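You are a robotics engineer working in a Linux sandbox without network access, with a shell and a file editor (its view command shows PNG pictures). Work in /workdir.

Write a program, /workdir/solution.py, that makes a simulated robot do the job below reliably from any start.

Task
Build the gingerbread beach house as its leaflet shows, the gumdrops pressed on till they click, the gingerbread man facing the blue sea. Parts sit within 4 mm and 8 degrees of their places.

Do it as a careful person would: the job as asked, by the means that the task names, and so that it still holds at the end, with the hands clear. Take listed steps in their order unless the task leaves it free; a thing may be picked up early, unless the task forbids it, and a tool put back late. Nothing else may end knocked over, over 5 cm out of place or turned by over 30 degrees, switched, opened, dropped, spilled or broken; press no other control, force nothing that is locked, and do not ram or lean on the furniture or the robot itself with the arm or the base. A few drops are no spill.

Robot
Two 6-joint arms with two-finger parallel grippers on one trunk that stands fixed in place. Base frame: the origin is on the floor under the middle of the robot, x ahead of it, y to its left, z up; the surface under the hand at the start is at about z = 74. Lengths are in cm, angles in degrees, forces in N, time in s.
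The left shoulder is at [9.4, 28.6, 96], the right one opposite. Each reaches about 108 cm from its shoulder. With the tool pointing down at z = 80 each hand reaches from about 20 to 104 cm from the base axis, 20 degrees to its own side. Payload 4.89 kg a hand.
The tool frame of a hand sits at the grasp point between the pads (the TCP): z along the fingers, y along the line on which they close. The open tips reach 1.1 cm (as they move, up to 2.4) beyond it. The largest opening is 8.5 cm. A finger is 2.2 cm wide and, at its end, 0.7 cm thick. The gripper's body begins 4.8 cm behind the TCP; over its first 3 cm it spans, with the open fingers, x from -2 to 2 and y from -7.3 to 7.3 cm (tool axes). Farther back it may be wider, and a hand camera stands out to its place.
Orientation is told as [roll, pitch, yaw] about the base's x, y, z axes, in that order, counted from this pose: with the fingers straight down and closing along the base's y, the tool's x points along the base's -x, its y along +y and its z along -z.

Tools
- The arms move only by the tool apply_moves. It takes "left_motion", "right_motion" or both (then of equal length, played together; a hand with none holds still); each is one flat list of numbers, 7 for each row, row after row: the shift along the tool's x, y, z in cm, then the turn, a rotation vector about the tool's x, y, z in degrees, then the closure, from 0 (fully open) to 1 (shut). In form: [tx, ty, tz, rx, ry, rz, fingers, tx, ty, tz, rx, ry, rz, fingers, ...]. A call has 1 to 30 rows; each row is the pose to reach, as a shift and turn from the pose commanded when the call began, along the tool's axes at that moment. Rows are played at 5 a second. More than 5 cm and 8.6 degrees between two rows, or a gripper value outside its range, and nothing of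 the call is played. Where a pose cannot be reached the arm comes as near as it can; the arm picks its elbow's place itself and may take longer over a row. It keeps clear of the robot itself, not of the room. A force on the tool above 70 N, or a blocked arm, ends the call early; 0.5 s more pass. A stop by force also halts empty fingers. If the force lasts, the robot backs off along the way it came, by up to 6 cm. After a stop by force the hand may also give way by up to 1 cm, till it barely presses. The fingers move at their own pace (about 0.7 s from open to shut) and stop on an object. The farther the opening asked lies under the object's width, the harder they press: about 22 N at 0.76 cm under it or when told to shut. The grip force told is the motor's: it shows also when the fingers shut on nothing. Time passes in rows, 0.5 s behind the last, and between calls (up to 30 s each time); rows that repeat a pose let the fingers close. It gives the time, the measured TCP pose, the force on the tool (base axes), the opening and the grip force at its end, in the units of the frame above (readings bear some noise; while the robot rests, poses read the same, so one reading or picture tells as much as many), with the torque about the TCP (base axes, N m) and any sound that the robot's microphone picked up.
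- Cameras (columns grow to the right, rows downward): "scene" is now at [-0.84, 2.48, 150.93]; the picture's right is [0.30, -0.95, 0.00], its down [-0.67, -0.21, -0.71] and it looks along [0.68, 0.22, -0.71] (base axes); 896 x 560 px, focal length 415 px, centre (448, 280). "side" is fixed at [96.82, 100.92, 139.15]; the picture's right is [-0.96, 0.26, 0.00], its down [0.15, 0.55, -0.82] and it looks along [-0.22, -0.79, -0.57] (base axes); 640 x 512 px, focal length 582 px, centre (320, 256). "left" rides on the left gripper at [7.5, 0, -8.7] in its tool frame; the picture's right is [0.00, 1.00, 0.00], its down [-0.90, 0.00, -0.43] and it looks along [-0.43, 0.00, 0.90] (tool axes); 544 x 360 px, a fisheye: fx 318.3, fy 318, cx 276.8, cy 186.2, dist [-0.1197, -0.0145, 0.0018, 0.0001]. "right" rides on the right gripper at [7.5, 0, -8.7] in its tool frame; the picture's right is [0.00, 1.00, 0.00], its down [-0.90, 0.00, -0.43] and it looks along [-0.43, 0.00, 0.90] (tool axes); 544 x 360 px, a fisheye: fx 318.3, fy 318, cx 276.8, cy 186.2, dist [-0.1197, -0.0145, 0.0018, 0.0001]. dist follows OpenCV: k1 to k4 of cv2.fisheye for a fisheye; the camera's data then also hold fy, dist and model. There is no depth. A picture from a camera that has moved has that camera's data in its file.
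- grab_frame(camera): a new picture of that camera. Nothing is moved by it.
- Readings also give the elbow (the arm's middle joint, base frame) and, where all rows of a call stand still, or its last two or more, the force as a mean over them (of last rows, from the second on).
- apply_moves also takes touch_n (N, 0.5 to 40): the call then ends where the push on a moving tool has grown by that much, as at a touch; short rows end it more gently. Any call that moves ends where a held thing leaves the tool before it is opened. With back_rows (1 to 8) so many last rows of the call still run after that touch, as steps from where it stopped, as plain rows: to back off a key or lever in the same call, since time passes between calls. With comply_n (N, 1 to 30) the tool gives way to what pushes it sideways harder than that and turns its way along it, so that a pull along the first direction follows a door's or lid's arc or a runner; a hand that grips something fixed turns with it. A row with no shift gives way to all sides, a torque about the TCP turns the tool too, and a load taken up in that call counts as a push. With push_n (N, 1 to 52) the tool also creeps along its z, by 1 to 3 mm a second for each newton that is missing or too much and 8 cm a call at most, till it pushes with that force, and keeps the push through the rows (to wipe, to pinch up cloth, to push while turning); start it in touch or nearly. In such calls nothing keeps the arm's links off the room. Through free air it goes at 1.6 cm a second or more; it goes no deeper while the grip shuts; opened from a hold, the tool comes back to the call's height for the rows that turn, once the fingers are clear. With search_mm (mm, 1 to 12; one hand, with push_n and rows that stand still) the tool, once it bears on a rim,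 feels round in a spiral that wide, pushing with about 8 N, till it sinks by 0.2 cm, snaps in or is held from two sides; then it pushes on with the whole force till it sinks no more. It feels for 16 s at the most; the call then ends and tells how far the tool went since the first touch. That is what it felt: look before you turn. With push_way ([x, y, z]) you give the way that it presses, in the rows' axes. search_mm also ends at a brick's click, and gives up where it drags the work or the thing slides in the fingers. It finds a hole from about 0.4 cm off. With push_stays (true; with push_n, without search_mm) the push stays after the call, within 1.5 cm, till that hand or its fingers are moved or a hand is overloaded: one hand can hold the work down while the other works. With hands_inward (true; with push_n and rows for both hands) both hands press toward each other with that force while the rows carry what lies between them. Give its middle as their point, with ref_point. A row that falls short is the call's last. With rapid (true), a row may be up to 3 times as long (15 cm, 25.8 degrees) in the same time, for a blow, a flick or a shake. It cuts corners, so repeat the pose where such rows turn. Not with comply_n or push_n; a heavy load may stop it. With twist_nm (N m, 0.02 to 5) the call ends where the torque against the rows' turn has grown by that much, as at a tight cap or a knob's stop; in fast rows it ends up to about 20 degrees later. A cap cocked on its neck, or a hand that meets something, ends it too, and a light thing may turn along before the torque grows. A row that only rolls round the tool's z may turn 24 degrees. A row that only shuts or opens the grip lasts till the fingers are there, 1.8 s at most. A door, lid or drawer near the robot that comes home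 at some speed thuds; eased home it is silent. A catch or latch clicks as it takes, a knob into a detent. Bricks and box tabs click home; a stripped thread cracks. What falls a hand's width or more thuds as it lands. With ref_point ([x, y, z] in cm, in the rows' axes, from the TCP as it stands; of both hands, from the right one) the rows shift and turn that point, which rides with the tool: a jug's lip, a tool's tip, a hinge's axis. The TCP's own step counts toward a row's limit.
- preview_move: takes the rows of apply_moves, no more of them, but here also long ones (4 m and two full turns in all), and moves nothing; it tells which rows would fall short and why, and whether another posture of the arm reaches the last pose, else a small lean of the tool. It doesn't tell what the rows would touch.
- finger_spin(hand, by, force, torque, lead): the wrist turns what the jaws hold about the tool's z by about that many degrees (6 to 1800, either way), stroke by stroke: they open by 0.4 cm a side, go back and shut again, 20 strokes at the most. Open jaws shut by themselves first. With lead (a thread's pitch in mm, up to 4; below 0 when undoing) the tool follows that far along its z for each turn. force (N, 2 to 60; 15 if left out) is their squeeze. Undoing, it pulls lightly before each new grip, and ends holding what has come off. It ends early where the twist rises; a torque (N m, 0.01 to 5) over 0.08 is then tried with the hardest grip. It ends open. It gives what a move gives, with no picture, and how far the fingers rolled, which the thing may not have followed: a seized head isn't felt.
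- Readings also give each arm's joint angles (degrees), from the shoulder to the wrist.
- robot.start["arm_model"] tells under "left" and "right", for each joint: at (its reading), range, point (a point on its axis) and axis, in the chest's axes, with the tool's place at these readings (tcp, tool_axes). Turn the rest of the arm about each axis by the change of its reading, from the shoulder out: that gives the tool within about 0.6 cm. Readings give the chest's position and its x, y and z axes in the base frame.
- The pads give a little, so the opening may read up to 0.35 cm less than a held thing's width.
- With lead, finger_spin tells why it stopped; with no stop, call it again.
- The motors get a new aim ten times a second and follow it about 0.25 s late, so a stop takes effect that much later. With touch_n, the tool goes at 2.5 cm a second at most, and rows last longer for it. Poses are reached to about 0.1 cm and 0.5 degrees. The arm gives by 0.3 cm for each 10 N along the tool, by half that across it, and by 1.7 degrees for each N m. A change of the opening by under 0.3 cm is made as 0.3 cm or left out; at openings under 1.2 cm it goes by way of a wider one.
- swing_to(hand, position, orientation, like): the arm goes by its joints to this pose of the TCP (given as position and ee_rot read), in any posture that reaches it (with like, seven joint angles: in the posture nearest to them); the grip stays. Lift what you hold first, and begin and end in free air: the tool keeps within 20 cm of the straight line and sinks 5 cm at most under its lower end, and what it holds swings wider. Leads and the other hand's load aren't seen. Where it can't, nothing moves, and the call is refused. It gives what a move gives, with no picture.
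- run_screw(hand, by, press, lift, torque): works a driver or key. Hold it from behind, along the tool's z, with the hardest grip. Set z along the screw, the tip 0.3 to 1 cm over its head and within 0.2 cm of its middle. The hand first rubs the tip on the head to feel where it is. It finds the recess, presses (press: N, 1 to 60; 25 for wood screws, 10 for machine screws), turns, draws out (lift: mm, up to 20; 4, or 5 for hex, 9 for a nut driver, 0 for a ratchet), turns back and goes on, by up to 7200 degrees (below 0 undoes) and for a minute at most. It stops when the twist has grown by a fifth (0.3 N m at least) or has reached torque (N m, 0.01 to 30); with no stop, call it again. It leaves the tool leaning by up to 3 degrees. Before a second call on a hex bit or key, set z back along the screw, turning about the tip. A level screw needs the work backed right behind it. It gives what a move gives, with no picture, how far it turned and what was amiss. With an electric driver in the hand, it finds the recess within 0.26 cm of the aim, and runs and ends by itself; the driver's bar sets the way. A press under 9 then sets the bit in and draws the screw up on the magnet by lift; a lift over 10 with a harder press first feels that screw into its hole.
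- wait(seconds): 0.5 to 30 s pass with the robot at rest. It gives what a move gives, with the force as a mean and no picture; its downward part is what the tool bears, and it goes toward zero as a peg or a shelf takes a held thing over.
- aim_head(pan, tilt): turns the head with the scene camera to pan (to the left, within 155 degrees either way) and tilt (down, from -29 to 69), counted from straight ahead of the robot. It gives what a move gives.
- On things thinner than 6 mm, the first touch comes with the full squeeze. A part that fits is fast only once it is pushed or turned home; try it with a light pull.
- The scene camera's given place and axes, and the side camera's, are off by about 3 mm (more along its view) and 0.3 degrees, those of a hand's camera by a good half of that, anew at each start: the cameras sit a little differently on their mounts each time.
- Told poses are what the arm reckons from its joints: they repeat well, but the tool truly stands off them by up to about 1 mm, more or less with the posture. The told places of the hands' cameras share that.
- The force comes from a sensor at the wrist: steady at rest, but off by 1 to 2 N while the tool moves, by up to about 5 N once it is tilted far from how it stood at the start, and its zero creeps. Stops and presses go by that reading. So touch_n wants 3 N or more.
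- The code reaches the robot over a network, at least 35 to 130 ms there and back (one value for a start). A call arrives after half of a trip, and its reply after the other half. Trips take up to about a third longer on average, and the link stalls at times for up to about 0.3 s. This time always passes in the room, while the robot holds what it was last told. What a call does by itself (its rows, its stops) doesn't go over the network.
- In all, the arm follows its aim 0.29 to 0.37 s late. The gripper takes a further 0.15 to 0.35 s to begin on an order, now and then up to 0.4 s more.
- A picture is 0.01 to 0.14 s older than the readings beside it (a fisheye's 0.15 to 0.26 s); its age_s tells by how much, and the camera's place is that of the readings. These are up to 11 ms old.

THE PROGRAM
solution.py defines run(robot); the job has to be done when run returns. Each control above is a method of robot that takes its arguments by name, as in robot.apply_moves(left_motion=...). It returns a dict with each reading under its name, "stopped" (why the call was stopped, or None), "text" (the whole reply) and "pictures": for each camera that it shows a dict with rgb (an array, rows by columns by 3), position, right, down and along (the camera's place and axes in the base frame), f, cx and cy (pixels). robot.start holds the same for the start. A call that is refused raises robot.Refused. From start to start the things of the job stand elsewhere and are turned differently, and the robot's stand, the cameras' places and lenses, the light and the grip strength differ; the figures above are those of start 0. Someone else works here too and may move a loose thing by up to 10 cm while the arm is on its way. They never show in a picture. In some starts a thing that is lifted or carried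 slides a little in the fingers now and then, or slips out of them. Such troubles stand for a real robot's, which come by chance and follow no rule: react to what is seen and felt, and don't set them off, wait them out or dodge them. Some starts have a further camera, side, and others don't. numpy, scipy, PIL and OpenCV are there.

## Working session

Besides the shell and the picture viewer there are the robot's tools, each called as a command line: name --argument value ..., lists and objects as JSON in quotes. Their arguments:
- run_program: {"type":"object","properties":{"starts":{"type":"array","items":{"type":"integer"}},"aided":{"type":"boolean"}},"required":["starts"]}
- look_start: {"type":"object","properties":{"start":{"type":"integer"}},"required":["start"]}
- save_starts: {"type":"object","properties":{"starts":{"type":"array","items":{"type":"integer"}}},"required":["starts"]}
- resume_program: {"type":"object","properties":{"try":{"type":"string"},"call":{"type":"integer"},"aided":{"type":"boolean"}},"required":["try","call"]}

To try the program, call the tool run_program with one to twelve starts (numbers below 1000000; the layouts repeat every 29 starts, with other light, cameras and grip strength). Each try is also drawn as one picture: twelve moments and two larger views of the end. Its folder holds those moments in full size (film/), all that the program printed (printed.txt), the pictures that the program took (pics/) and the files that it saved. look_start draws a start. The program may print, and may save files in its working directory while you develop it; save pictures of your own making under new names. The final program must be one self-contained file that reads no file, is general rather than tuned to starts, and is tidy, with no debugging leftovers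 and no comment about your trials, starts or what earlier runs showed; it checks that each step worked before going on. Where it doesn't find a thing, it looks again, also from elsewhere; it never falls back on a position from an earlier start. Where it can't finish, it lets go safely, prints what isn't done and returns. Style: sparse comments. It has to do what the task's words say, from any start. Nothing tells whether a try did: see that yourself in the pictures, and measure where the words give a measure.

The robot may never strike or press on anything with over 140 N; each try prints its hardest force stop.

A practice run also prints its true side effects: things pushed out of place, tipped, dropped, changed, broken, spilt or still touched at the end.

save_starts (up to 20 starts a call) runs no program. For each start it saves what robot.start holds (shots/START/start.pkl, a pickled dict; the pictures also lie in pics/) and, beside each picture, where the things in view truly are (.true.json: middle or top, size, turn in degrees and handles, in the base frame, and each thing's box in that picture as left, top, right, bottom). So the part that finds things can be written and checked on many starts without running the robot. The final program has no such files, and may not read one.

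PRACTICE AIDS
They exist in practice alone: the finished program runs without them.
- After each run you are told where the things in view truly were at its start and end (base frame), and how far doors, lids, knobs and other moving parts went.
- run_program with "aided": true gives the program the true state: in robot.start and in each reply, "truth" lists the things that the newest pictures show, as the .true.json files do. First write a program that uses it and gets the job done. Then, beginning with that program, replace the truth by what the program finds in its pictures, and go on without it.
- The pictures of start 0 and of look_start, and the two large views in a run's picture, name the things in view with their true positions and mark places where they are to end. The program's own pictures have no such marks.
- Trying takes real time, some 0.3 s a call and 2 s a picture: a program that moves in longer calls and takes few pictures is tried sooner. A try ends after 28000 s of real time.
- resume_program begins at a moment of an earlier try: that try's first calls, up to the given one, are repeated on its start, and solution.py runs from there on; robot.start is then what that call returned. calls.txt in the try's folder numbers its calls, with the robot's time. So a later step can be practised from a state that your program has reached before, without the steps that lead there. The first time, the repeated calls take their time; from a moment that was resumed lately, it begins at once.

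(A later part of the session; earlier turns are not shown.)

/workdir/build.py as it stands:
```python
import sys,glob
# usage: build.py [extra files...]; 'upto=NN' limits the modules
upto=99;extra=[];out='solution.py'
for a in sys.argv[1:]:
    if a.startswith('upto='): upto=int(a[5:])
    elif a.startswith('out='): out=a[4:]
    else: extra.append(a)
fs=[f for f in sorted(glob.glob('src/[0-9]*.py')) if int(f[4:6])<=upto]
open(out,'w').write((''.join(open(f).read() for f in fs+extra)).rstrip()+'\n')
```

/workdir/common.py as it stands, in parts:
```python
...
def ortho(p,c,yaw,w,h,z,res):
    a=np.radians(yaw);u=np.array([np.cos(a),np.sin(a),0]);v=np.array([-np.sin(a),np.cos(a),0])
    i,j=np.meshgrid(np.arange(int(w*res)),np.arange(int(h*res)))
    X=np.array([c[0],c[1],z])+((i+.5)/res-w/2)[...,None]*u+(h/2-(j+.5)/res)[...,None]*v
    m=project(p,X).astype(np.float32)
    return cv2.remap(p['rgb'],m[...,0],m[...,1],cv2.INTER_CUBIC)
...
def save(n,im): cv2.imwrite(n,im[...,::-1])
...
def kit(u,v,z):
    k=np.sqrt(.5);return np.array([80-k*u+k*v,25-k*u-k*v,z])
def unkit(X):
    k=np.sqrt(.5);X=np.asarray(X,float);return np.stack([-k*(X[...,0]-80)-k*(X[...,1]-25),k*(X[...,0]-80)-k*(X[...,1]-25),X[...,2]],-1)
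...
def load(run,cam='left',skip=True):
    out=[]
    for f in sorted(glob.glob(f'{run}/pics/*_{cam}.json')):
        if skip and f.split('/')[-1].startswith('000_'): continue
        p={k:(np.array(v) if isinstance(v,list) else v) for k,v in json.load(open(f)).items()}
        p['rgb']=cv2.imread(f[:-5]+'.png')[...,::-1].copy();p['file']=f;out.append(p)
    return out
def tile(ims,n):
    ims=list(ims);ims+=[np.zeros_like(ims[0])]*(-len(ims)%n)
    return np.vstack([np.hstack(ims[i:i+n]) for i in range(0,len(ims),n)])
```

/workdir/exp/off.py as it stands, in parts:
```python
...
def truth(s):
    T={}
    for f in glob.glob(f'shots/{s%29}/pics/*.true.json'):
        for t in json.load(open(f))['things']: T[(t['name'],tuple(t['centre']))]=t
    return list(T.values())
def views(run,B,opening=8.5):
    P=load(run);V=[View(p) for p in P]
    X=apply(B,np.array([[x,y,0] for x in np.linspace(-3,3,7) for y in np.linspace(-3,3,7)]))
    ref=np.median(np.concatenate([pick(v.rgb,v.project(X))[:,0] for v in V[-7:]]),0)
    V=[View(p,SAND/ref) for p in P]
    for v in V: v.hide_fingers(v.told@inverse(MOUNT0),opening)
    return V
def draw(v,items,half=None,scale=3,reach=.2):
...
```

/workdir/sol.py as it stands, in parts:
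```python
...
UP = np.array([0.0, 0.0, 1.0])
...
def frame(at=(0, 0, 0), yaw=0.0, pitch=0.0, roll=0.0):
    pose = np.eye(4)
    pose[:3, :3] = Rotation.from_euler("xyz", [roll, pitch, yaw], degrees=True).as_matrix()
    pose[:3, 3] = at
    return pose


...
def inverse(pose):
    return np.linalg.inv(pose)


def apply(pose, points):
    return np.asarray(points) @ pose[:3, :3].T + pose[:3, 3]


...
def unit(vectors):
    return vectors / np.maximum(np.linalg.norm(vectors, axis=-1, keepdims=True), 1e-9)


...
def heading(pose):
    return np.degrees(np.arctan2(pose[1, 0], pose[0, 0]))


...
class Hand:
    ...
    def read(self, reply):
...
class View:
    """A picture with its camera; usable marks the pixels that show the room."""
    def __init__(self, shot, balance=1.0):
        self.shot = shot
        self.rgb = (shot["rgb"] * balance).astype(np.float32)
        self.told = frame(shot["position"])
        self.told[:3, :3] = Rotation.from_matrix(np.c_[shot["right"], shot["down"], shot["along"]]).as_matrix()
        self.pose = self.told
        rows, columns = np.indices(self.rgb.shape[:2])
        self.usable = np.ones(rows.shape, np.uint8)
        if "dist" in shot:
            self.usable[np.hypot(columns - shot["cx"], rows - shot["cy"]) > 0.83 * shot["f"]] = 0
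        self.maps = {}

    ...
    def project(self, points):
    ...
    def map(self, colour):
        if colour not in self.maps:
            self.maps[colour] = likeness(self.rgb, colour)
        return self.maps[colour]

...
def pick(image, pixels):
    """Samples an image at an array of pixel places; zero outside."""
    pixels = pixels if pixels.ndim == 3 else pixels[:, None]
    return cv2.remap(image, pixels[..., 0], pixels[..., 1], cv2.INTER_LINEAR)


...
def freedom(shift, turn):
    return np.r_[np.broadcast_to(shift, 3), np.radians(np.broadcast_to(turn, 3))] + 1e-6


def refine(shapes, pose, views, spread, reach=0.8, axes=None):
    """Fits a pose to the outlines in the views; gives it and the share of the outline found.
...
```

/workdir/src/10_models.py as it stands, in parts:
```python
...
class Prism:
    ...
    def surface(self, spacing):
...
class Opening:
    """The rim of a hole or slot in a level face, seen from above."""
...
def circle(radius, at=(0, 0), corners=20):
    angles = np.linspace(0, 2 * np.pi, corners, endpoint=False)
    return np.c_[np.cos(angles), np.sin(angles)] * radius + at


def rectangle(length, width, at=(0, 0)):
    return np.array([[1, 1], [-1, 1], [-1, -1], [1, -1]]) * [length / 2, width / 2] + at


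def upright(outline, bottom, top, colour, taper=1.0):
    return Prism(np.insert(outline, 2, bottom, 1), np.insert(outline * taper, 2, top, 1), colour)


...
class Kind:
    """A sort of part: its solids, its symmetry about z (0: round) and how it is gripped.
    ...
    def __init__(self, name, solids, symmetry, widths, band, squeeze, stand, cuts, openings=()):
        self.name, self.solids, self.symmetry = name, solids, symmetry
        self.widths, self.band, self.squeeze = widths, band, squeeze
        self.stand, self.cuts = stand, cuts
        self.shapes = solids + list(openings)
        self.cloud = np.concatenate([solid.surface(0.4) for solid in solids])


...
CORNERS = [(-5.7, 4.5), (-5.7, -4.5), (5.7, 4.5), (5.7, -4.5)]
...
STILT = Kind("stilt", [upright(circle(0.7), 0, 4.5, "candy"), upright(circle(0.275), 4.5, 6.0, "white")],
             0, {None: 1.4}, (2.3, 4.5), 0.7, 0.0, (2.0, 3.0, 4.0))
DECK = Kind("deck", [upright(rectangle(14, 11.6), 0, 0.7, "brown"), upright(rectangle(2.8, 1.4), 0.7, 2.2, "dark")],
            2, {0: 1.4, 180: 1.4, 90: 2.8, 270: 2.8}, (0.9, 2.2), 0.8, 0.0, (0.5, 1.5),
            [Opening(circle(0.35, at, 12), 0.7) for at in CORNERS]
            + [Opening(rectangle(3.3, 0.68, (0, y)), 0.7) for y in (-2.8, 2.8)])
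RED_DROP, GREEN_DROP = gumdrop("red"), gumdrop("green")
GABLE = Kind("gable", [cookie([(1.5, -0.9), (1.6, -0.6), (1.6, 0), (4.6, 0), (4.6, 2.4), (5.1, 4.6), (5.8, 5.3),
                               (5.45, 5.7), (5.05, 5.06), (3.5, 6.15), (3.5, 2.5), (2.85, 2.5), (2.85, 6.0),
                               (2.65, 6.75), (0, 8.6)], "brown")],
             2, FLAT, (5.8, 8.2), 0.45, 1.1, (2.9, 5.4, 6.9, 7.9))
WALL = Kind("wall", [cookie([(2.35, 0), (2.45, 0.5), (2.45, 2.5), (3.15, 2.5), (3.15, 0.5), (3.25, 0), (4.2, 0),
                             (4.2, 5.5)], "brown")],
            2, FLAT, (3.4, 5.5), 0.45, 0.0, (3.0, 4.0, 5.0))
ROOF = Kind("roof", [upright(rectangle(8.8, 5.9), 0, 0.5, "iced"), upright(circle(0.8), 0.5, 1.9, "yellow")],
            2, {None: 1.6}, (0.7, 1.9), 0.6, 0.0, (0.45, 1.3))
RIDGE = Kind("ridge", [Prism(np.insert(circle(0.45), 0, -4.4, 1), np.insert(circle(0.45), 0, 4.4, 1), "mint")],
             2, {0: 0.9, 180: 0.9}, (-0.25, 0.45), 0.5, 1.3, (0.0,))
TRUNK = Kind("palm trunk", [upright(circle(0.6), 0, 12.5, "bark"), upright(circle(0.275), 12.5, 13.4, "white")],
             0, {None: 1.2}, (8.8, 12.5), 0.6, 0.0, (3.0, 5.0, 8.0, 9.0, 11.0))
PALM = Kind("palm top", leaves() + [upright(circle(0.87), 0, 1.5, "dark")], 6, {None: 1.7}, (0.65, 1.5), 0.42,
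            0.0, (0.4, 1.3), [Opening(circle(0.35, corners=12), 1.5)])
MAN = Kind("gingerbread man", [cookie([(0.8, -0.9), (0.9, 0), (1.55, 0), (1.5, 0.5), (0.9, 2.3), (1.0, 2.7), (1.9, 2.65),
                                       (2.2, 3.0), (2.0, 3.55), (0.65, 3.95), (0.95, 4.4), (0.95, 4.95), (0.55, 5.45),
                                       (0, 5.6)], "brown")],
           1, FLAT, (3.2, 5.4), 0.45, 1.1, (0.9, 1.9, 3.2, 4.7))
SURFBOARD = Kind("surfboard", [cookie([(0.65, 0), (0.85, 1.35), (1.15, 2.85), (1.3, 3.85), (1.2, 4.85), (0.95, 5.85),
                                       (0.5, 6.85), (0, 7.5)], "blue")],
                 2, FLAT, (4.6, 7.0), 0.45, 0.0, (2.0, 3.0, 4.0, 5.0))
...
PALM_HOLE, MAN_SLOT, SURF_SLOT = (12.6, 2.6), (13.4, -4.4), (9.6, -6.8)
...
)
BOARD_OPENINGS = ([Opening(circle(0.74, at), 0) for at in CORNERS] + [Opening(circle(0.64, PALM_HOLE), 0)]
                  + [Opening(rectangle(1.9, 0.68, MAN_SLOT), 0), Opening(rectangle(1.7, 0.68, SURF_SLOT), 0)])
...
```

View /workdir/v/m.png

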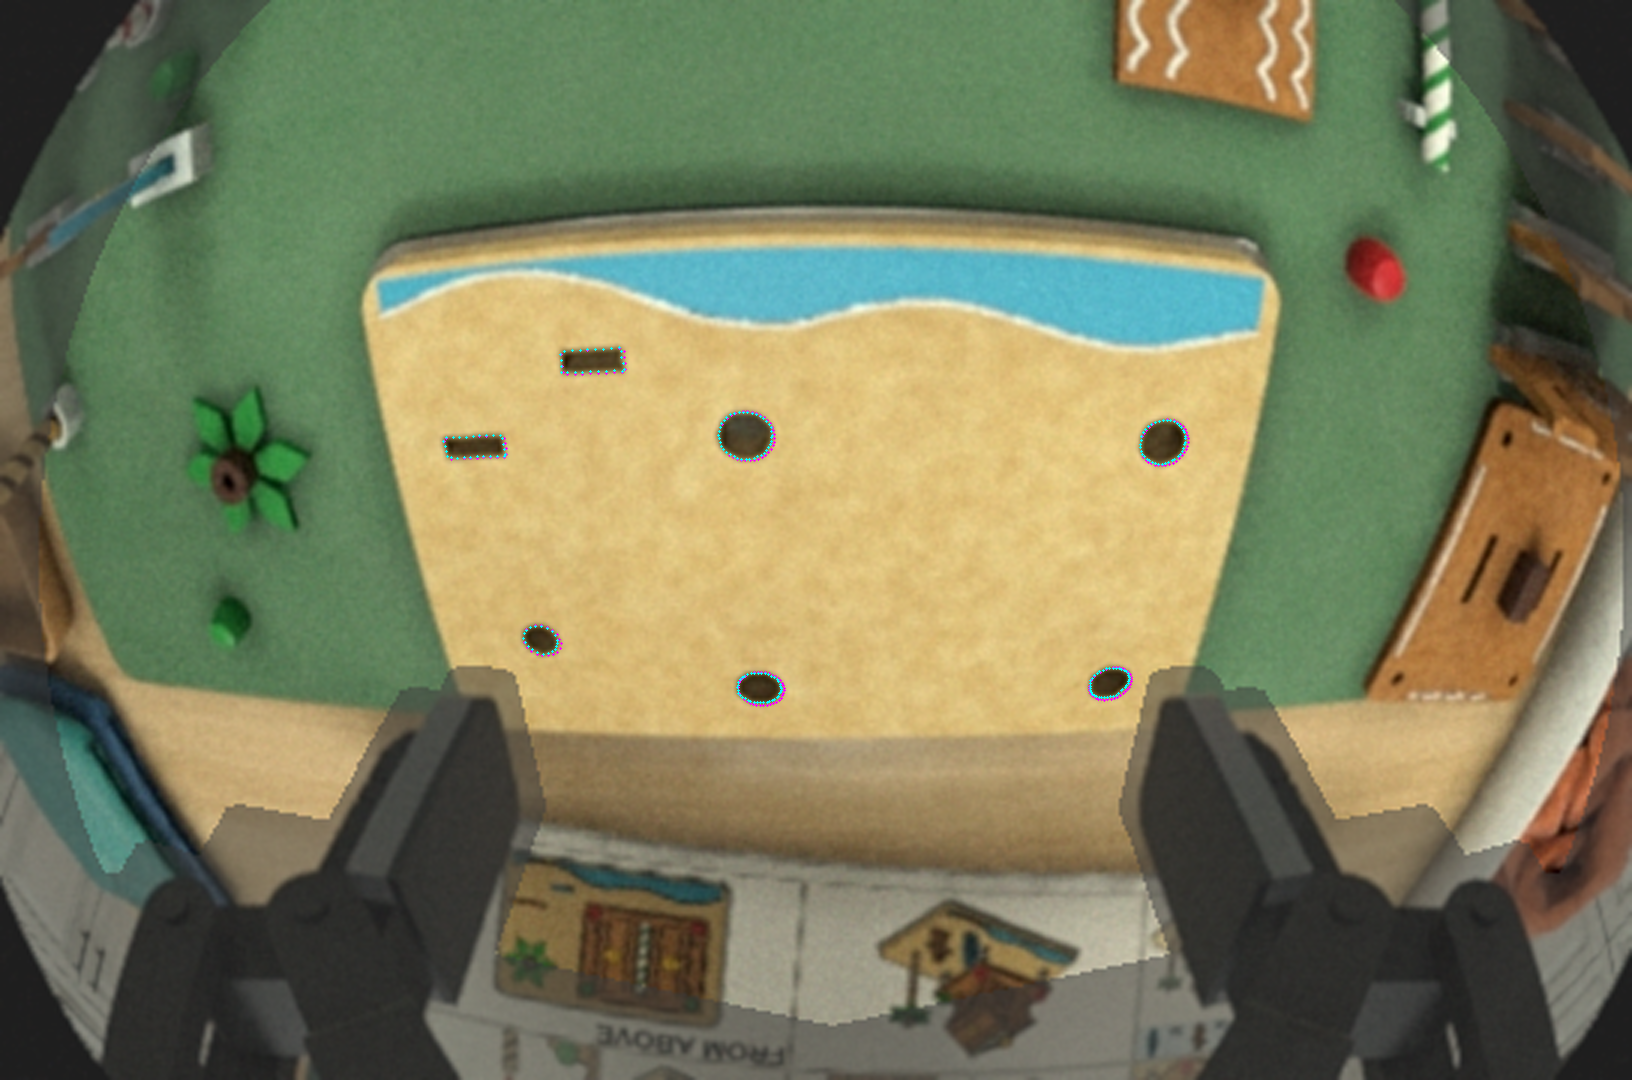

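```bash
cd /workdir && sed -i 's/> 0.83 \* shot/> 0.87 * shot/' src/30_vision.py && python3 - <<'EOF'
s=open('src/10_models.py').read()
a=s.index('BOARD_OPENINGS')
s=s[:a]+'''BOARD = Kind("board", [upright(rectangle(24.8, 14.2, (3.6, 0.9)), -1.6, 0, "sand"),
                       upright(rectangle(23.6, 2.0, (3.6, -7.4)), -1.6, 0, "blue")], 1, {}, None, 0, 1.6, (0.0,),
             [Opening(circle(0.74, at), 0) for at in CORNERS] + [Opening(circle(0.64, PALM_HOLE), 0)]
             + [Opening(rectangle(1.9, 0.68, MAN_SLOT), 0), Opening(rectangle(1.7, 0.68, SURF_SLOT), 0)])


'''
s=s.replace('''        self.shapes = solids + list(openings)
''','''        self.openings = list(openings)
        self.shapes = solids + self.openings
''')
open('src/10_models.py','w').write(s)
s=open('src/30_vision.py').read()
s=s.replace('BOARD_OPENINGS','BOARD.openings')
s+='''class Slices:
    """Level cuts through the room round a place: how much of each colour the views agree on."""

    def __init__(self, views, centre, length, width, cell=0.25):
        self.views, self.centre, self.cell = views, centre, cell
        x, y = np.meshgrid(np.arange(-length / 2, length / 2, cell), np.arange(-width / 2, width / 2, cell))
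        self.points = apply(centre, np.dstack([x, y, np.zeros_like(x)]))
        self.free = np.ones(x.shape, np.uint8)
        self.cuts = {}

    def cut(self, colour, height):
        key = colour, round(height, 1)
        if key not in self.cuts:
            points = self.points * [1, 1, 0] + key[1] * UP
            total, weights = np.zeros((2, *self.free.shape), np.float32)
            for view in self.views:
                pixels = view.project(points)
                weight = pick(view.usable, pixels) * (30 / np.linalg.norm(points - view.eye, axis=2)) ** 4
                total += weight * pick(view.map(colour), pixels)
                weights += weight
            self.cuts[key] = total / (weights + 0.02 * weights.max() + 1e-9)
        return self.cuts[key]

    def exclude(self, points, margin=0.6):
        corner = apply(inverse(self.centre), self.points[0, 0])
        cells = np.round((apply(inverse(self.centre), points) - corner)[:, :2] / self.cell).astype(np.int32)
        hull = cv2.convexHull(cells)
        cv2.fillConvexPoly(self.free, hull, 0)
        cv2.polylines(self.free, [hull], True, 0, int(2 * margin / self.cell) + 1)

    def stencils(self, kind, rest, heights):
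        """For each cut and colour: where the part at rest should show, and a rim where it should not."""
        half = int((np.linalg.norm(apply(rest, kind.cloud)[:, :2], axis=1).max() + 1.5) / self.cell)
        clouds = [(solid.colour, apply(rest, solid.surface(0.6 * self.cell))) for solid in kind.solids]
        for height in heights:
            masks = {}
            for colour, cloud in clouds:
                cells = np.round(cloud[abs(cloud[:, 2] - height) < 0.15, :2] / self.cell).astype(int) + half
                if len(cells):
                    masks.setdefault(colour, np.zeros((2 * half + 1,) * 2, bool))[cells[:, 1], cells[:, 0]] = True
            for colour, mask in masks.items():
                mask = ndimage.binary_fill_holes(mask)
                distance = ndimage.distance_transform_edt(~mask) * self.cell
                rim = (distance > 0.2) & (distance < 1.0)
                yield colour, height, (mask / mask.sum() - rim / rim.sum()).astype(np.float32)

    def find(self, kind, rest, heights, period):
        """The best match of a part that rests so, tried at all turns within period: (score, pose)."""
        stencils = list(self.stencils(kind, rest, heights))
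        half = len(stencils[0][2]) // 2
        best = (0.0, None)
        for yaw in np.arange(0, period, 5.0) if period else [0.0]:
            turn = cv2.getRotationMatrix2D((half, half), -yaw, 1)
            score = self.free * np.mean([
                cv2.filter2D(self.cut(colour, height), -1, cv2.warpAffine(stencil, turn, stencil.shape),
                             borderType=cv2.BORDER_CONSTANT) for colour, height, stencil in stencils], axis=0)
            cell = np.unravel_index(score.argmax(), score.shape)
            if score[cell] > best[0]:
                best = score[cell], frame(self.points[cell] * [1, 1, 0], heading(self.centre) + yaw) @ rest
        return best

    def find_standing(self, kind, ground):
        level = ground + kind.stand
        period = 360 / kind.symmetry if kind.symmetry else 0
        return self.find(kind, frame((0, 0, level)), [level + cut for cut in kind.cuts], period)


'''
open('src/30_vision.py','w').write(s)
EOF
python3 build.py out=sol.py && cat > exp/t2.py <<'EOF'
from off import *
cal=pickle.load(open('exp/cal.pkl','rb'))
NM={'stilt':'stilt','deck':'deck','gable':'gable','wall':'wall','roof':'roof','ridge':'ridge','palm trunk':'trunk','palm top':'palm top','gingerbread man':'bread man','surfboard':'surf'}
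R={}
for s in map(int,sys.argv[1:]):
    B,fix=cal[s];t=time.time()
    sc=View(load(f'runs/008_start{s}','scene')[0])
    q,B0=Slices([sc],frame((75,20,0)),100,120,.5).find_standing(BOARD,74.9)
    print(s,'board',round(q,2),np.round(B0[:3,3]-B[:3,3],1),heading(B0),round(time.time()-t,1))
    V=views(f'runs/008_start{s}',B)
    for v in V: v.pose=v.told@fix
    S=Slices(V[:20],B@frame((4,-9,0)),80,46);S.exclude(apply(B,BOARD.cloud));T=truth(s);found=[]
    for kind,n in ((DECK,1),(ROOF,2),(PALM,1),(GABLE,2),(WALL,2),(SURFBOARD,1),(TRUNK,1),(MAN,1),(STILT,4),(RIDGE,1),(RED_DROP,2),(GREEN_DROP,2)):
        for i in range(n+1):
            q,P=S.find_standing(kind,B[2,3]-1.6)
            if i==n: R.setdefault(kind.name,[[],[],[]])[1].append(q);break
            R.setdefault(kind.name,[[],[],[]])[0].append(q)
            S.exclude(apply(P,kind.cloud))
            near=sorted([v for v in V if v.usable[tuple(np.clip(v.project(P[:3,3])[::-1].astype(int),0,[359,543]))]],key=lambda v:np.linalg.norm(v.eye-P[:3,3]))[:6]
            P1,a=refine(kind.shapes,P,near,freedom((1,1,.5),(0,0,5)),.5)
            found.append((kind,P1))
            if kind.name in NM:
                t_=min([x for x in T if NM[kind.name] in x['name']],key=lambda x:np.linalg.norm(np.array(x['centre'][:2])-P[:2,3]))
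                per=360/kind.symmetry if kind.symmetry else 1e-9;dy=(heading(P1)-t_['yaw']-90*(kind in(ROOF,RIDGE))+per/2)%per-per/2
                e=[*(P1[:2,3]-t_['centre'][:2]),P1[2,3]-B[2,3]+1.6-kind.stand,dy,a]
                if np.hypot(*e[:2])>.3 or abs(dy)>2: print('  !!',kind.name,round(q,2),np.round(e,2))
            else: e=[0,0,P1[2,3]-B[2,3]+1.6,0,a]
            R[kind.name][2].append(e)
    print('  ',round(time.time()-t,1),[(k.name[0],np.round(unkit(P[:3,3]),1).tolist()) for k,P in found[-4:]])
    pickle.dump([(k.name,P) for k,P in found],open(f'exp/found{s}.pkl','wb'))
for k,(a,b,e) in R.items(): print(k,np.round([min(a),max(b)],2),np.round(np.median(e,0),2),np.round(np.std(e,0),2))
EOF
python3 exp/t2.py 116 117 118 119 120 121 122 123 124 125 126 127
```

```text
116 board 0.41 [-1.   1.2  0.1] -140.0 0.5
  !! gable 0.35 [-41.19 -52.6   -0.36 -86.81   0.08]
  !! gable 0.34 [-2.23  4.2  -0.83 -0.1   0.21]
  !! wall 0.3 [-22.09  -8.99  -0.01  -0.03   0.02]
  !! surfboard 0.52 [  5.92 -33.17  -0.01  89.74   0.04]
  !! stilt 0.55 [ 0.5  -0.05  0.03 -0.    0.27]
   18.1 [('r', [11.1, -17.5, 74.7]), ('r', [15.6, 14.6, 74.9]), ('g', [22.9, 5.3, 74.9]), ('g', [21.4, -16.3, 74.7])]
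117 board 0.45 [ 0.1  0.7 -0.1] -135.0 0.6
  !! gable 0.34 [-41.16 -52.68  -0.38 -89.51   0.09]
  !! gable 0.32 [-8.22 18.6  -0.01 -0.13  0.05]
  !! surfboard 0.51 [  6.06 -33.36  -0.    89.91   0.05]
  !! stilt 0.54 [ 0.07  0.4  -0.11 -0.    0.26]
   18.5 [('r', [-1.0, -5.4, 75.0]), ('r', [34.3, -11.2, 74.2]), ('g', [16.3, 6.0, 75.0]), ('g', [-10.9, -16.5, 74.8])]
118 board 0.41 [-2.   1.2 -0.2] -140.0 0.5
  !! gable 0.4 [-41.08 -52.59  -0.39 -88.87   0.1 ]
  !! gable 0.37 [-8.71 17.95 -0.11  1.29  0.07]
  !! stilt 0.52 [ 0.47 -0.15 -0.01  0.    0.26]
   17.0 [('r', [19.1, 6.4, 75.1]), ('r', [13.8, -9.5, 75.2]), ('g', [26.3, 5.8, 75.1]), ('g', [-13.7, -17.7, 74.7])]
119 board 0.45 [-1.1  0.7 -0. ] -135.0 0.5
  !! gable 0.4 [-41.14 -52.66  -0.39 -87.59   0.1 ]
  !! gable 0.34 [-2.82  3.59 -0.74  0.64  0.21]
  !! wall 0.29 [-39.39 -26.4    0.06   0.55   0.04]
  !! stilt 0.53 [ 0.49 -0.16 -0.09  0.    0.29]
   16.5 [('r', [21.7, 10.4, 75.0]), ('r', [1.7, -16.3, 75.0]), ('g', [11.3, -4.1, 75.0]), ('g', [11.3, -15.8, 74.8])]
120 board 0.44 [-0.   0.2  0. ] -135.0 0.5
  !! gable 0.36 [-41.18 -52.59  -0.35 -88.24   0.1 ]
  !! gable 0.35 [-8.06 18.32 -0.12  0.13  0.06]
  !! surfboard 0.51 [  5.88 -33.13  -0.01  89.69   0.05]
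  !! stilt 0.53 [ 0.43 -0.07  0.07 -0.    0.29]
   16.9 [('r', [30.3, 11.6, 75.0]), ('r', [17.1, -9.2, 74.9]), ('g', [24.0, 5.0, 74.9]), ('g', [14.5, -15.6, 74.7])]
121 board 0.4 [-1.   0.7 -0. ] -135.0 0.5
  !! gable 0.36 [-41.02 -52.68  -0.35 -89.85   0.11]
  !! gable 0.34 [-8.32 18.25 -0.04  1.    0.08]
  !! stilt 0.55 [ 0.31  0.07 -0.01  0.    0.24]
   16.3 [('r', [22.1, 7.7, 74.9]), ('r', [-19.9, -18.4, 74.2]), ('g', [14.5, 4.6, 74.9]), ('g', [32.1, -8.4, 74.9])]
122 board 0.4 [0.1 1.2 0.1] -135.0 0.5
  !! gable 0.37 [-41.33 -52.65  -0.36 -87.6    0.11]
  !! gable 0.31 [-28.84  -1.7   -0.08  -0.12   0.06]
  !! surfboard 0.52 [  5.76 -33.27  -0.01  89.75   0.03]
  !! stilt 0.55 [ 0.36 -0.15  0.06  0.    0.28]
   17.3 [('r', [-22.6, -7.7, 74.8]), ('r', [-8.6, -13.3, 74.8]), ('g', [20.5, -7.2, 74.9]), ('g', [-19.9, -21.5, 74.8])]
123 board 0.48 [-0.5  0.6  0. ] -135.0 0.5
  !! gable 0.37 [-41.16 -52.53  -0.53 -88.37   0.12]
  !! gable 0.35 [-2.82  3.85 -0.89  1.33  0.24]
  !! wall 0.31 [-0.41 13.4   0.05  0.18  0.08]
  !! surfboard 0.5 [  5.86 -33.04  -0.    89.68   0.04]
  !! stilt 0.55 [ 0.43 -0.01  0.06 -0.    0.3 ]
   16.7 [('r', [-10.6, -16.5, 74.9]), ('r', [18.6, 8.5, 75.0]), ('g', [11.0, -16.4, 74.9]), ('g', [19.5, -9.4, 75.1])]
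124 board 0.46 [-0.5  0.1 -0.1] -135.0 0.5
  !! gable 0.35 [-7.98 18.79  0.14 -0.32  0.06]
  !! gable 0.34 [-41.26 -52.67  -0.5  -86.6    0.1 ]
  !! surfboard 0.54 [  5.96 -33.26  -0.01 -89.98   0.04]
  !! stilt 0.56 [ 0.37  0.18 -0.12 -0.    0.27]
   16.8 [('r', [13.8, 7.1, 75.1]), ('r', [26.5, -2.5, 75.0]), ('g', [13.9, -4.6, 75.1]), ('g', [12.5, -18.3, 74.3])]
125 board 0.46 [-1.1  1.2 -0.1] -135.0 0.5
  !! gable 0.34 [-41.16 -52.65  -0.35 -87.1    0.1 ]
  !! gable 0.34 [-8.07 18.38  0.25 -0.02  0.06]
  !! surfboard 0.52 [  5.91 -33.1   -0.01  89.74   0.04]
  !! stilt 0.55 [ 0.48 -0.08  0.08 -0.    0.3 ]
   16.5 [('r', [11.1, -14.6, 75.0]), ('r', [16.9, 13.5, 75.1]), ('g', [8.3, -9.8, 74.9]), ('g', [26.1, -2.6, 75.1])]
126 board 0.47 [-0.5  0.7 -0. ] -135.0 0.5
  !! gable 0.35 [-7.08 19.69  0.04 -1.35  0.09]
  !! gable 0.35 [-41.22 -52.59  -0.5  -87.65   0.11]
  !! surfboard 0.49 [  5.86 -33.17  -0.01  89.81   0.05]
  !! stilt 0.55 [ 0.41 -0.06  0.04  0.    0.28]
   16.1 [('r', [15.7, 8.1, 75.0]), ('r', [-24.1, -18.4, 74.4]), ('g', [31.9, 7.0, 75.0]), ('g', [32.2, 2.2, 74.9])]
127 board 0.41 [-0.5  1.2 -0. ] -135.0 0.5
  !! gable 0.34 [-8.11 18.46  0.15  0.08  0.06]
  !! gable 0.32 [-41.25 -52.65  -0.47 -87.82   0.1 ]
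  !! surfboard 0.51 [  5.91 -33.2   -0.01  89.81   0.04]
  !! stilt 0.55 [ 0.45 -0.12  0.08  0.    0.27]
   16.7 [('r', [-18.0, -1.0, 75.1]), ('r', [7.7, -14.9, 75.0]), ('g', [21.4, 12.5, 75.0]), ('g', [18.4, -9.2, 75.0])]
deck [0.58 0.24] [ 0.01  0.   -0.02 -0.03  0.62] [0.05 0.07 0.03 0.2  0.03]
roof [0.65 0.2 ] [-0.03 -0.01 -0.01 -0.01  0.67] [0.05 0.05 0.06 0.28 0.09]
palm top [0.56 0.25] [ 0.   -0.03 -0.06  0.02  0.64] [0.06 0.05 0.03 0.32 0.04]
gable [0.31 0.35] [-34.93 -27.11  -0.36 -43.98   0.1 ] [17.02 33.36  0.3  44.11  0.05]
wall [0.29 0.3 ] [-0.   -0.01 -0.02  0.05  0.64] [8.85 6.25 0.05 0.15 0.2 ]
surfboard [0.45 0.49] [  5.87 -33.15  -0.01  89.72   0.05] [ 2.55 14.38  0.03 57.45  0.28]
palm trunk [0.37 0.39] [ 0.01  0.02 -0.14 -0.    0.6 ] [0.04 0.04 0.02 0.   0.03]
gingerbread man [0.48 0.38] [ 0.02 -0.06  0.04  0.1   0.52] [0.04 0.04 0.03 0.28 0.02]
stilt [0.47 0.39] [ 0.01 -0.04 -0.07 -0.    0.34] [0.19 0.09 0.06 0.   0.04]
ridge [0.57 0.54] [ 0.01  0.   -0.    0.02  0.67] [0.04 0.04 0.04 0.11 0.04]
red gumdrop [0.59 0.07] [0.   0.   0.04 0.   0.75] [0.   0.   0.26 0.   0.08]
green gumdrop [0.62 0.01] [0.   0.   0.01 0.   0.69] [0.   0.   0.16 0.   0.06]
```

```bash
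cd /workdir && cat > exp/t3.py <<'EOF'
from off import *
cal=pickle.load(open('exp/cal.pkl','rb'));s=123
B,fix=cal[s];V=views(f'runs/008_start{s}',B)
for v in V: v.pose=v.told@fix
S=Slices(V[:20],B@frame((4,-9,0)),80,46)
ims=[S.cut(c,z)[::-1] for c,z in (('brown',79),('brown',81.4),('brown',83),('candy',78),('bark',83),('mint',76.2),('mat',74.9),('dark',76.3),('iced',75.4),('blue',78))]
a=np.repeat((tile(ims,5)*255).astype(np.uint8)[...,None],3,2)
F=pickle.load(open(f'exp/found{s}.pkl','rb'));st=[P for n,P in F if n=='stilt']
ims=[draw(V[i],[(STILT.shapes,P) for P in st[j:]+st[:j]],(200,3),6) for i,j in ((3,0),(4,1),(14,2),(16,3))]
ims+=[draw(V[i],[(GABLE.shapes,frame(kit(-28.25,v,76),-135)) for v in (.7,-3.9)],(200,4),3) for i in (0,9,10,11)]
save('v/m.png',np.vstack([a,tile(ims,4)]))
EOF
python3 exp/t3.py
```

```text
(no output)
```

View /workdir/v/m.png

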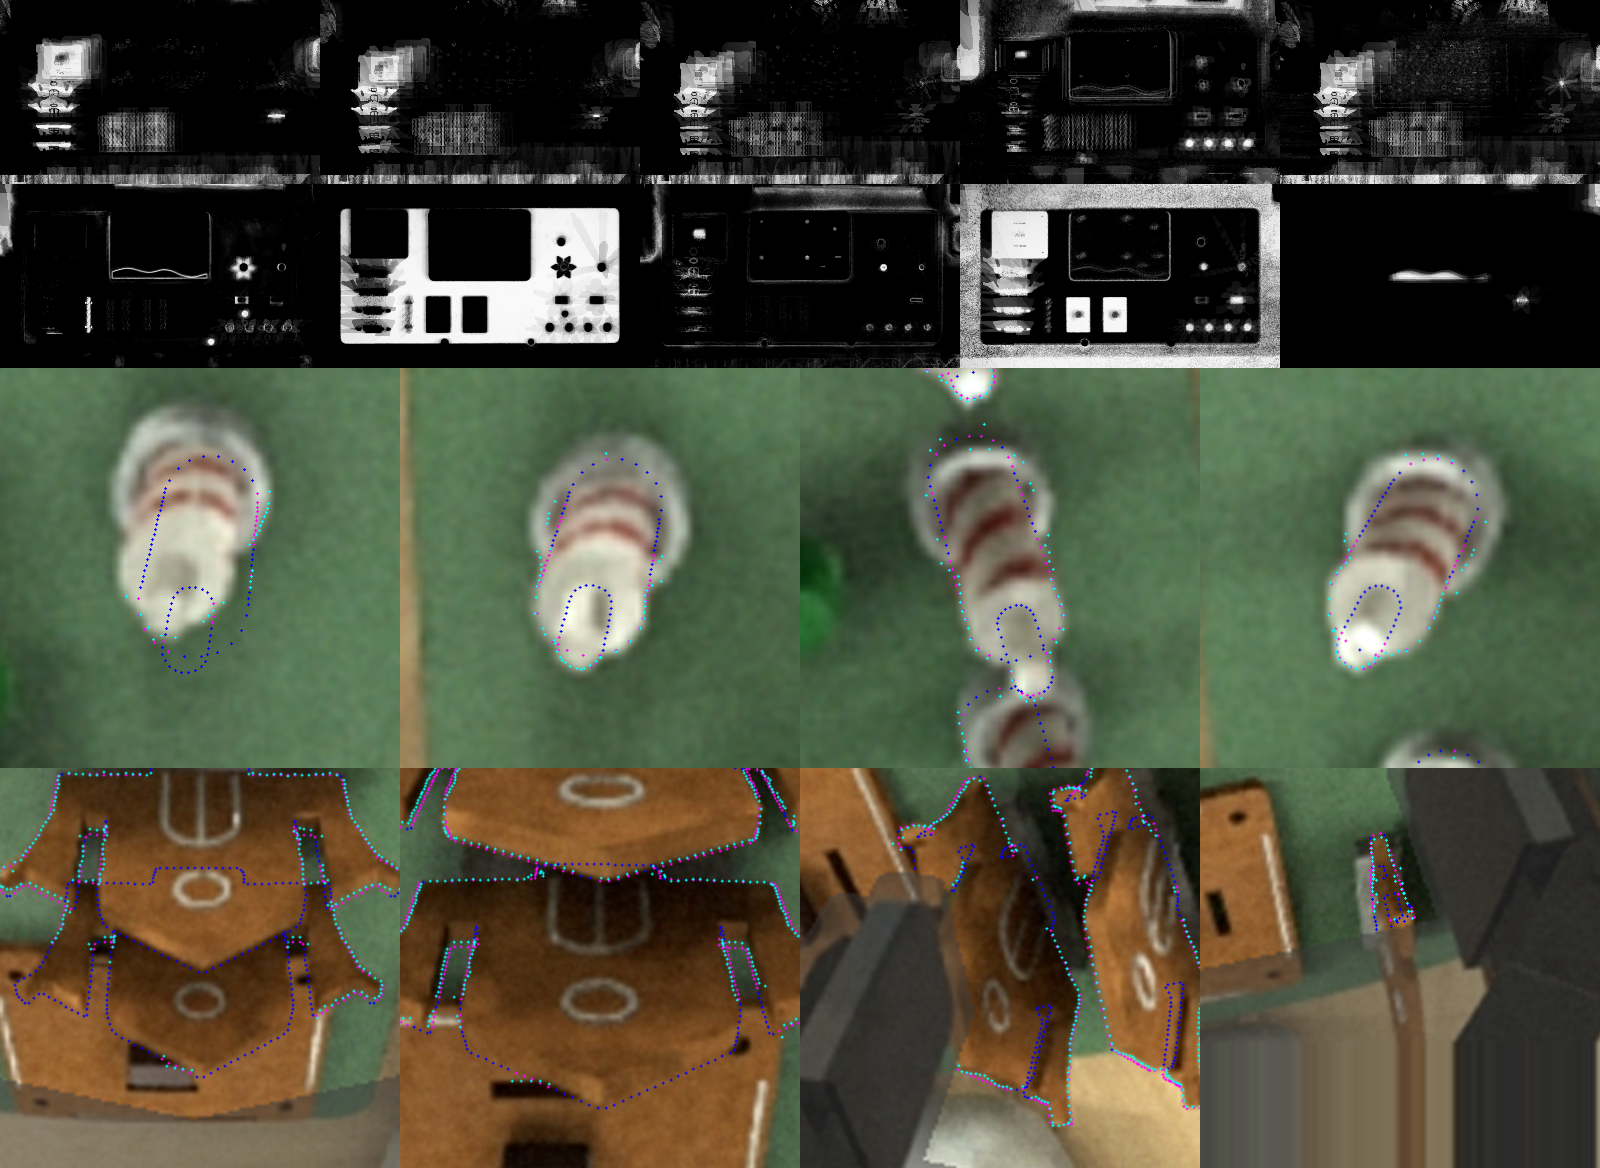

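```bash
cd /workdir && python3 - <<'EOF'
s=open('src/30_vision.py').read()
a=s.index('    def find(self, kind, rest');
s=s[:a]+'''    def find(self, kind, rest, heights, period, count=1):
        """The best matches (score, pose) of a part that rests so, tried at all turns within period."""
        stencils = list(self.stencils(kind, rest, heights))
        half = len(stencils[0][2]) // 2
        yaws = np.arange(0, period, 5.0) if period else [0.0]
        best, turns = np.zeros((2, *self.free.shape))
        for yaw in yaws:
            turn = cv2.getRotationMatrix2D((half, half), -yaw, 1)
            score = self.free * np.mean([
                cv2.filter2D(self.cut(colour, height) ** 2, -1, cv2.warpAffine(stencil, turn, stencil.shape),
                             borderType=cv2.BORDER_CONSTANT) for colour, height, stencil in stencils], axis=0)
            turns[score > best] = yaw
            best = np.maximum(best, score)
        peaks = np.argwhere((best == ndimage.maximum_filter(best, int(3 / self.cell))) & (best > 0.08))
        peaks = sorted(map(tuple, peaks), key=lambda cell: -best[cell])[:count]
        return [(best[cell], frame(self.points[cell] * [1, 1, 0], heading(self.centre) + turns[cell]) @ rest)
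                for cell in peaks]

    def find_standing(self, kind, ground, count=1):
        level = ground + kind.stand
        period = 360 / kind.symmetry if kind.symmetry else 0
        return self.find(kind, frame((0, 0, level)), [level + cut for cut in kind.cuts], period, count)

    def mat(self, ground):
        """The corners of the green mat."""
        labels, count = ndimage.label(ndimage.binary_opening(self.cut("mat", ground) > 0.5, iterations=2))
        sizes = np.bincount(labels.ravel())[1:]
        largest = sizes.argmax() + 1
        close = ndimage.distance_transform_edt(labels != largest) * self.cell < 6
        kept = [label for label in np.unique(labels[close]) if label and sizes[label - 1] * self.cell ** 2 > 10]
        return cv2.boxPoints(cv2.minAreaRect(self.points[np.isin(labels, kept), :2].astype(np.float32)))


def nearest_views(views, point, count):
    seeing = [view for view in views if pick(view.usable, view.project(point[None])).all()]
    return sorted(seeing, key=lambda view: np.linalg.norm(view.eye - point))[:count]


def outside_by(polygon, points):
    """How far points lie outside a convex polygon."""
    along = unit(np.roll(polygon, -1, 0) - polygon)
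    normals = along[:, ::-1] * [1, -1]
    normals *= np.sign((normals * (polygon - polygon.mean(0))).sum(1))[:, None]
    return (points[..., :2] @ normals.T - (normals * polygon).sum(1)).max(-1)


'''
open('src/30_vision.py','w').write(s)
s=open('src/10_models.py').read()
s=s.replace("0.7, 0.0, (2.0, 3.0, 4.0))","0.7, 0.0, (3.2, 4.2))")
s=s.replace("1.1, (2.9, 5.4, 6.9, 7.9))","1.1, (0.9, 1.9, 3.4, 5.4, 6.9))")
open('src/10_models.py','w').write(s)
s=open('exp/t2.py').read()
s=s.replace("q,B0=Slices([sc],frame((75,20,0)),100,120,.5).find_standing(BOARD,74.9)","S0=Slices([sc],frame((75,20,0)),100,120,.5);(q,B0),*r=S0.find_standing(BOARD,74.9,2);print(np.round(unkit(np.c_[S0.mat(74.9),[0]*4])[:,:2]).tolist(),[round(x[0],2) for x in r],end=' ')")
s=s.replace("T=truth(s);","T=truth(s);M=S.mat(74.9);S.free[outside_by(M,S.points)>6]=0;")
a=s.index("        for i in range(n+1)");b=s.index("            found.append")
s=s[:a]+'''        C=[]
        for q,P in S.find_standing(kind,B[2,3]-1.6,n+3):
            P1,a=refine(kind.shapes,P,nearest_views(V,P[:3,3]+UP*kind.cuts[-1],8),freedom((1,1,.5),(0,0,5)),.5);C.append((q*a,q,a,P1))
        C.sort(key=lambda c:-c[0]);R.setdefault(kind.name,[[],[],[]])[1].append(C[n][:3] if len(C)>n else (0,0,0))
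        for _,q,a,P1 in C[:n]:
            R[kind.name][0].append((q*a,q,a));P=P1
            S.exclude(apply(P,kind.cloud))
'''+s[b:]
s=s.replace("np.round([min(a),max(b)],2)","np.round(np.min(a,0),2),np.round(np.max(b,0),2)").replace("    print('  ',round(time.time()-t,1),[(k.name[0],np.round(unkit(P[:3,3]),1).tolist()) for k,P in found[-4:]])\n","")
open('exp/t2.py','w').write(s)
EOF
python3 build.py out=sol.py && python3 exp/t2.py 116 117 118 119 120 121 122 123 124 125 126 127
```

```text
[[33.0, -17.0], [33.0, 17.0], [-37.0, 17.0], [-37.0, -17.0]] [np.float64(0.37)] 116 board 0.37 [-1.   0.7  0.1] -140.0 0.5
[[33.0, -16.0], [33.0, 18.0], [-36.0, 18.0], [-36.0, -16.0]] [np.float64(0.34)] 117 board 0.41 [ 0.1  0.7 -0.1] -135.0 0.5
[[33.0, -18.0], [33.0, 16.0], [-36.0, 16.0], [-36.0, -18.0]] [np.float64(0.29)] 118 board 0.37 [-2.   1.2 -0.2] -140.0 0.5
[[33.0, -17.0], [33.0, 17.0], [-36.0, 17.0], [-36.0, -17.0]] [np.float64(0.28)] 119 board 0.41 [-1.1  0.7 -0. ] -135.0 0.5
[[33.0, -16.0], [33.0, 18.0], [-36.0, 18.0], [-36.0, -16.0]] [np.float64(0.27)] 120 board 0.41 [-0.   0.2  0. ] -135.0 0.5
[[33.0, -17.0], [33.0, 17.0], [-36.0, 17.0], [-36.0, -17.0]] [np.float64(0.33)] 121 board 0.37 [-1.   0.7 -0. ] -135.0 0.6
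[[28.0, -21.0], [28.0, 12.0], [-42.0, 12.0], [-42.0, -21.0]] [np.float64(0.29)] 122 board 0.37 [0.1 1.2 0.1] -135.0 0.5
[[33.0, -16.0], [33.0, 17.0], [-36.0, 17.0], [-36.0, -16.0]] [np.float64(0.28)] 123 board 0.44 [-0.5  0.6  0. ] -135.0 0.5
[[34.0, -17.0], [34.0, 17.0], [-36.0, 17.0], [-36.0, -17.0]] [np.float64(0.3)] 124 board 0.44 [-0.5  0.1 -0.1] -135.0 0.5
[[33.0, -17.0], [33.0, 17.0], [-37.0, 17.0], [-37.0, -17.0]] [np.float64(0.32)] 125 board 0.42 [-1.1  1.2 -0.1] -135.0 0.5
[[33.0, -16.0], [33.0, 17.0], [-36.0, 17.0], [-36.0, -16.0]] [np.float64(0.28)] 126 board 0.45 [-0.5  0.7 -0. ] -135.0 0.5
[[33.0, -17.0], [33.0, 17.0], [-37.0, 17.0], [-37.0, -17.0]] [np.float64(0.25)] 127 board 0.37 [-0.5  1.2 -0. ] -135.0 0.5
deck [0.3  0.52 0.56] [0.02 0.19 0.12] [ 0.01 -0.   -0.01 -0.06  0.62] [0.05 0.07 0.02 0.2  0.03]
roof [0.27 0.59 0.43] [0.04 0.18 0.25] [-0.03 -0.01 -0.02 -0.07  0.62] [0.05 0.05 0.04 0.26 0.07]
palm top [0.24 0.46 0.52] [0.01 0.17 0.06] [-0.   -0.03 -0.04 -0.    0.57] [0.06 0.04 0.03 0.29 0.03]
gable [0.11 0.25 0.42] [0.06 0.38 0.16] [ 0.01 -0.02 -0.04 -0.03  0.55] [0.05 0.05 0.05 0.13 0.06]
wall [0.24 0.45 0.51] [0.03 0.25 0.17] [ 0.   -0.   -0.04  0.04  0.57] [0.05 0.05 0.04 0.09 0.03]
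surfboard [0.25 0.41 0.61] [0.04 0.51 0.14] [-0.03 -0.01  0.03 -0.21  0.66] [0.04 0.04 0.02 0.56 0.04]
palm trunk [0.18 0.32 0.58] [0.08 0.28 0.29] [ 0.01  0.02 -0.15 -0.    0.62] [0.04 0.04 0.03 0.   0.03]
gingerbread man [0.24 0.49 0.44] [0.07 0.28 0.23] [ 0.02 -0.06  0.07  0.38  0.51] [0.04 0.04 0.03 0.31 0.02]
stilt [0.21 0.64 0.3 ] [0.05 0.4  0.15] [-0.01 -0.01 -0.09 -0.    0.37] [0.04 0.06 0.02 0.   0.03]
ridge [0.25 0.45 0.55] [0.21 0.44 0.51] [0.01 0.   0.01 0.02 0.63] [0.04 0.05 0.03 0.13 0.04]
red gumdrop [0.25 0.46 0.45] [0 0 0] [0.   0.   0.06 0.   0.74] [0.   0.   0.26 0.   0.1 ]
green gumdrop [0.29 0.51 0.53] [0 0 0] [0.   0.   0.04 0.   0.64] [0.   0.   0.16 0.   0.07]
```

```bash
cd /workdir && ls src exp && wc -l src/* && cat > exp/t4.py <<'EOF'
from off import *
cal=pickle.load(open('exp/cal.pkl','rb'));ims=[]
for s in (116,121,127):
    B,fix=cal[s];sc=View(load(f'runs/008_start{s}','scene')[0])
    S0=Slices([sc],frame((75,20,0)),100,120,.5)
    print([(round(q,2),np.round(P[:2,3]).tolist(),round(heading(P))) for q,P in S0.find_standing(BOARD,74.9,3)])
    im=cm.ortho(sc.shot,(75,20),0,100,120,76.5,2)
    ims+=[im]+[np.repeat((S0.cut(c,76.5)[::-1]*255).astype(np.uint8)[...,None],3,2) for c in ('sand','blue','mat')]
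save('v/m.png',tile(ims,6))
EOF
python3 exp/t4.py
```

```text
exp:
S.pkl
a1.py
a2.py
a3.py
a4.py
a5.py
c004.npy
cal.pkl
col.py
found116.pkl
found117.pkl
found118.pkl
found119.pkl
found120.pkl
found121.pkl
found122.pkl
found123.pkl
found124.pkl
found125.pkl
found126.pkl
found127.pkl
log.py
off.py
survey.py
t1.py
t2.py
t3.py

src:
00_geom.py
10_models.py
20_motion.py
30_vision.py
   71 src/00_geom.py
  174 src/10_models.py
  127 src/20_motion.py
  281 src/30_vision.py
  653 total
[(np.float64(0.37), [90.0, 23.0], -140), (np.float64(0.37), [75.0, -13.0], -40), (np.float64(0.26), [34.0, -1.0], 45)]
[(np.float64(0.37), [90.0, 23.0], -135), (np.float64(0.33), [76.0, -14.0], -40), (np.float64(0.27), [34.0, -2.0], 45)]
[(np.float64(0.37), [90.0, 24.0], -135), (np.float64(0.25), [36.0, -2.0], 45), (np.float64(0.24), [39.0, 5.0], -135)]
```

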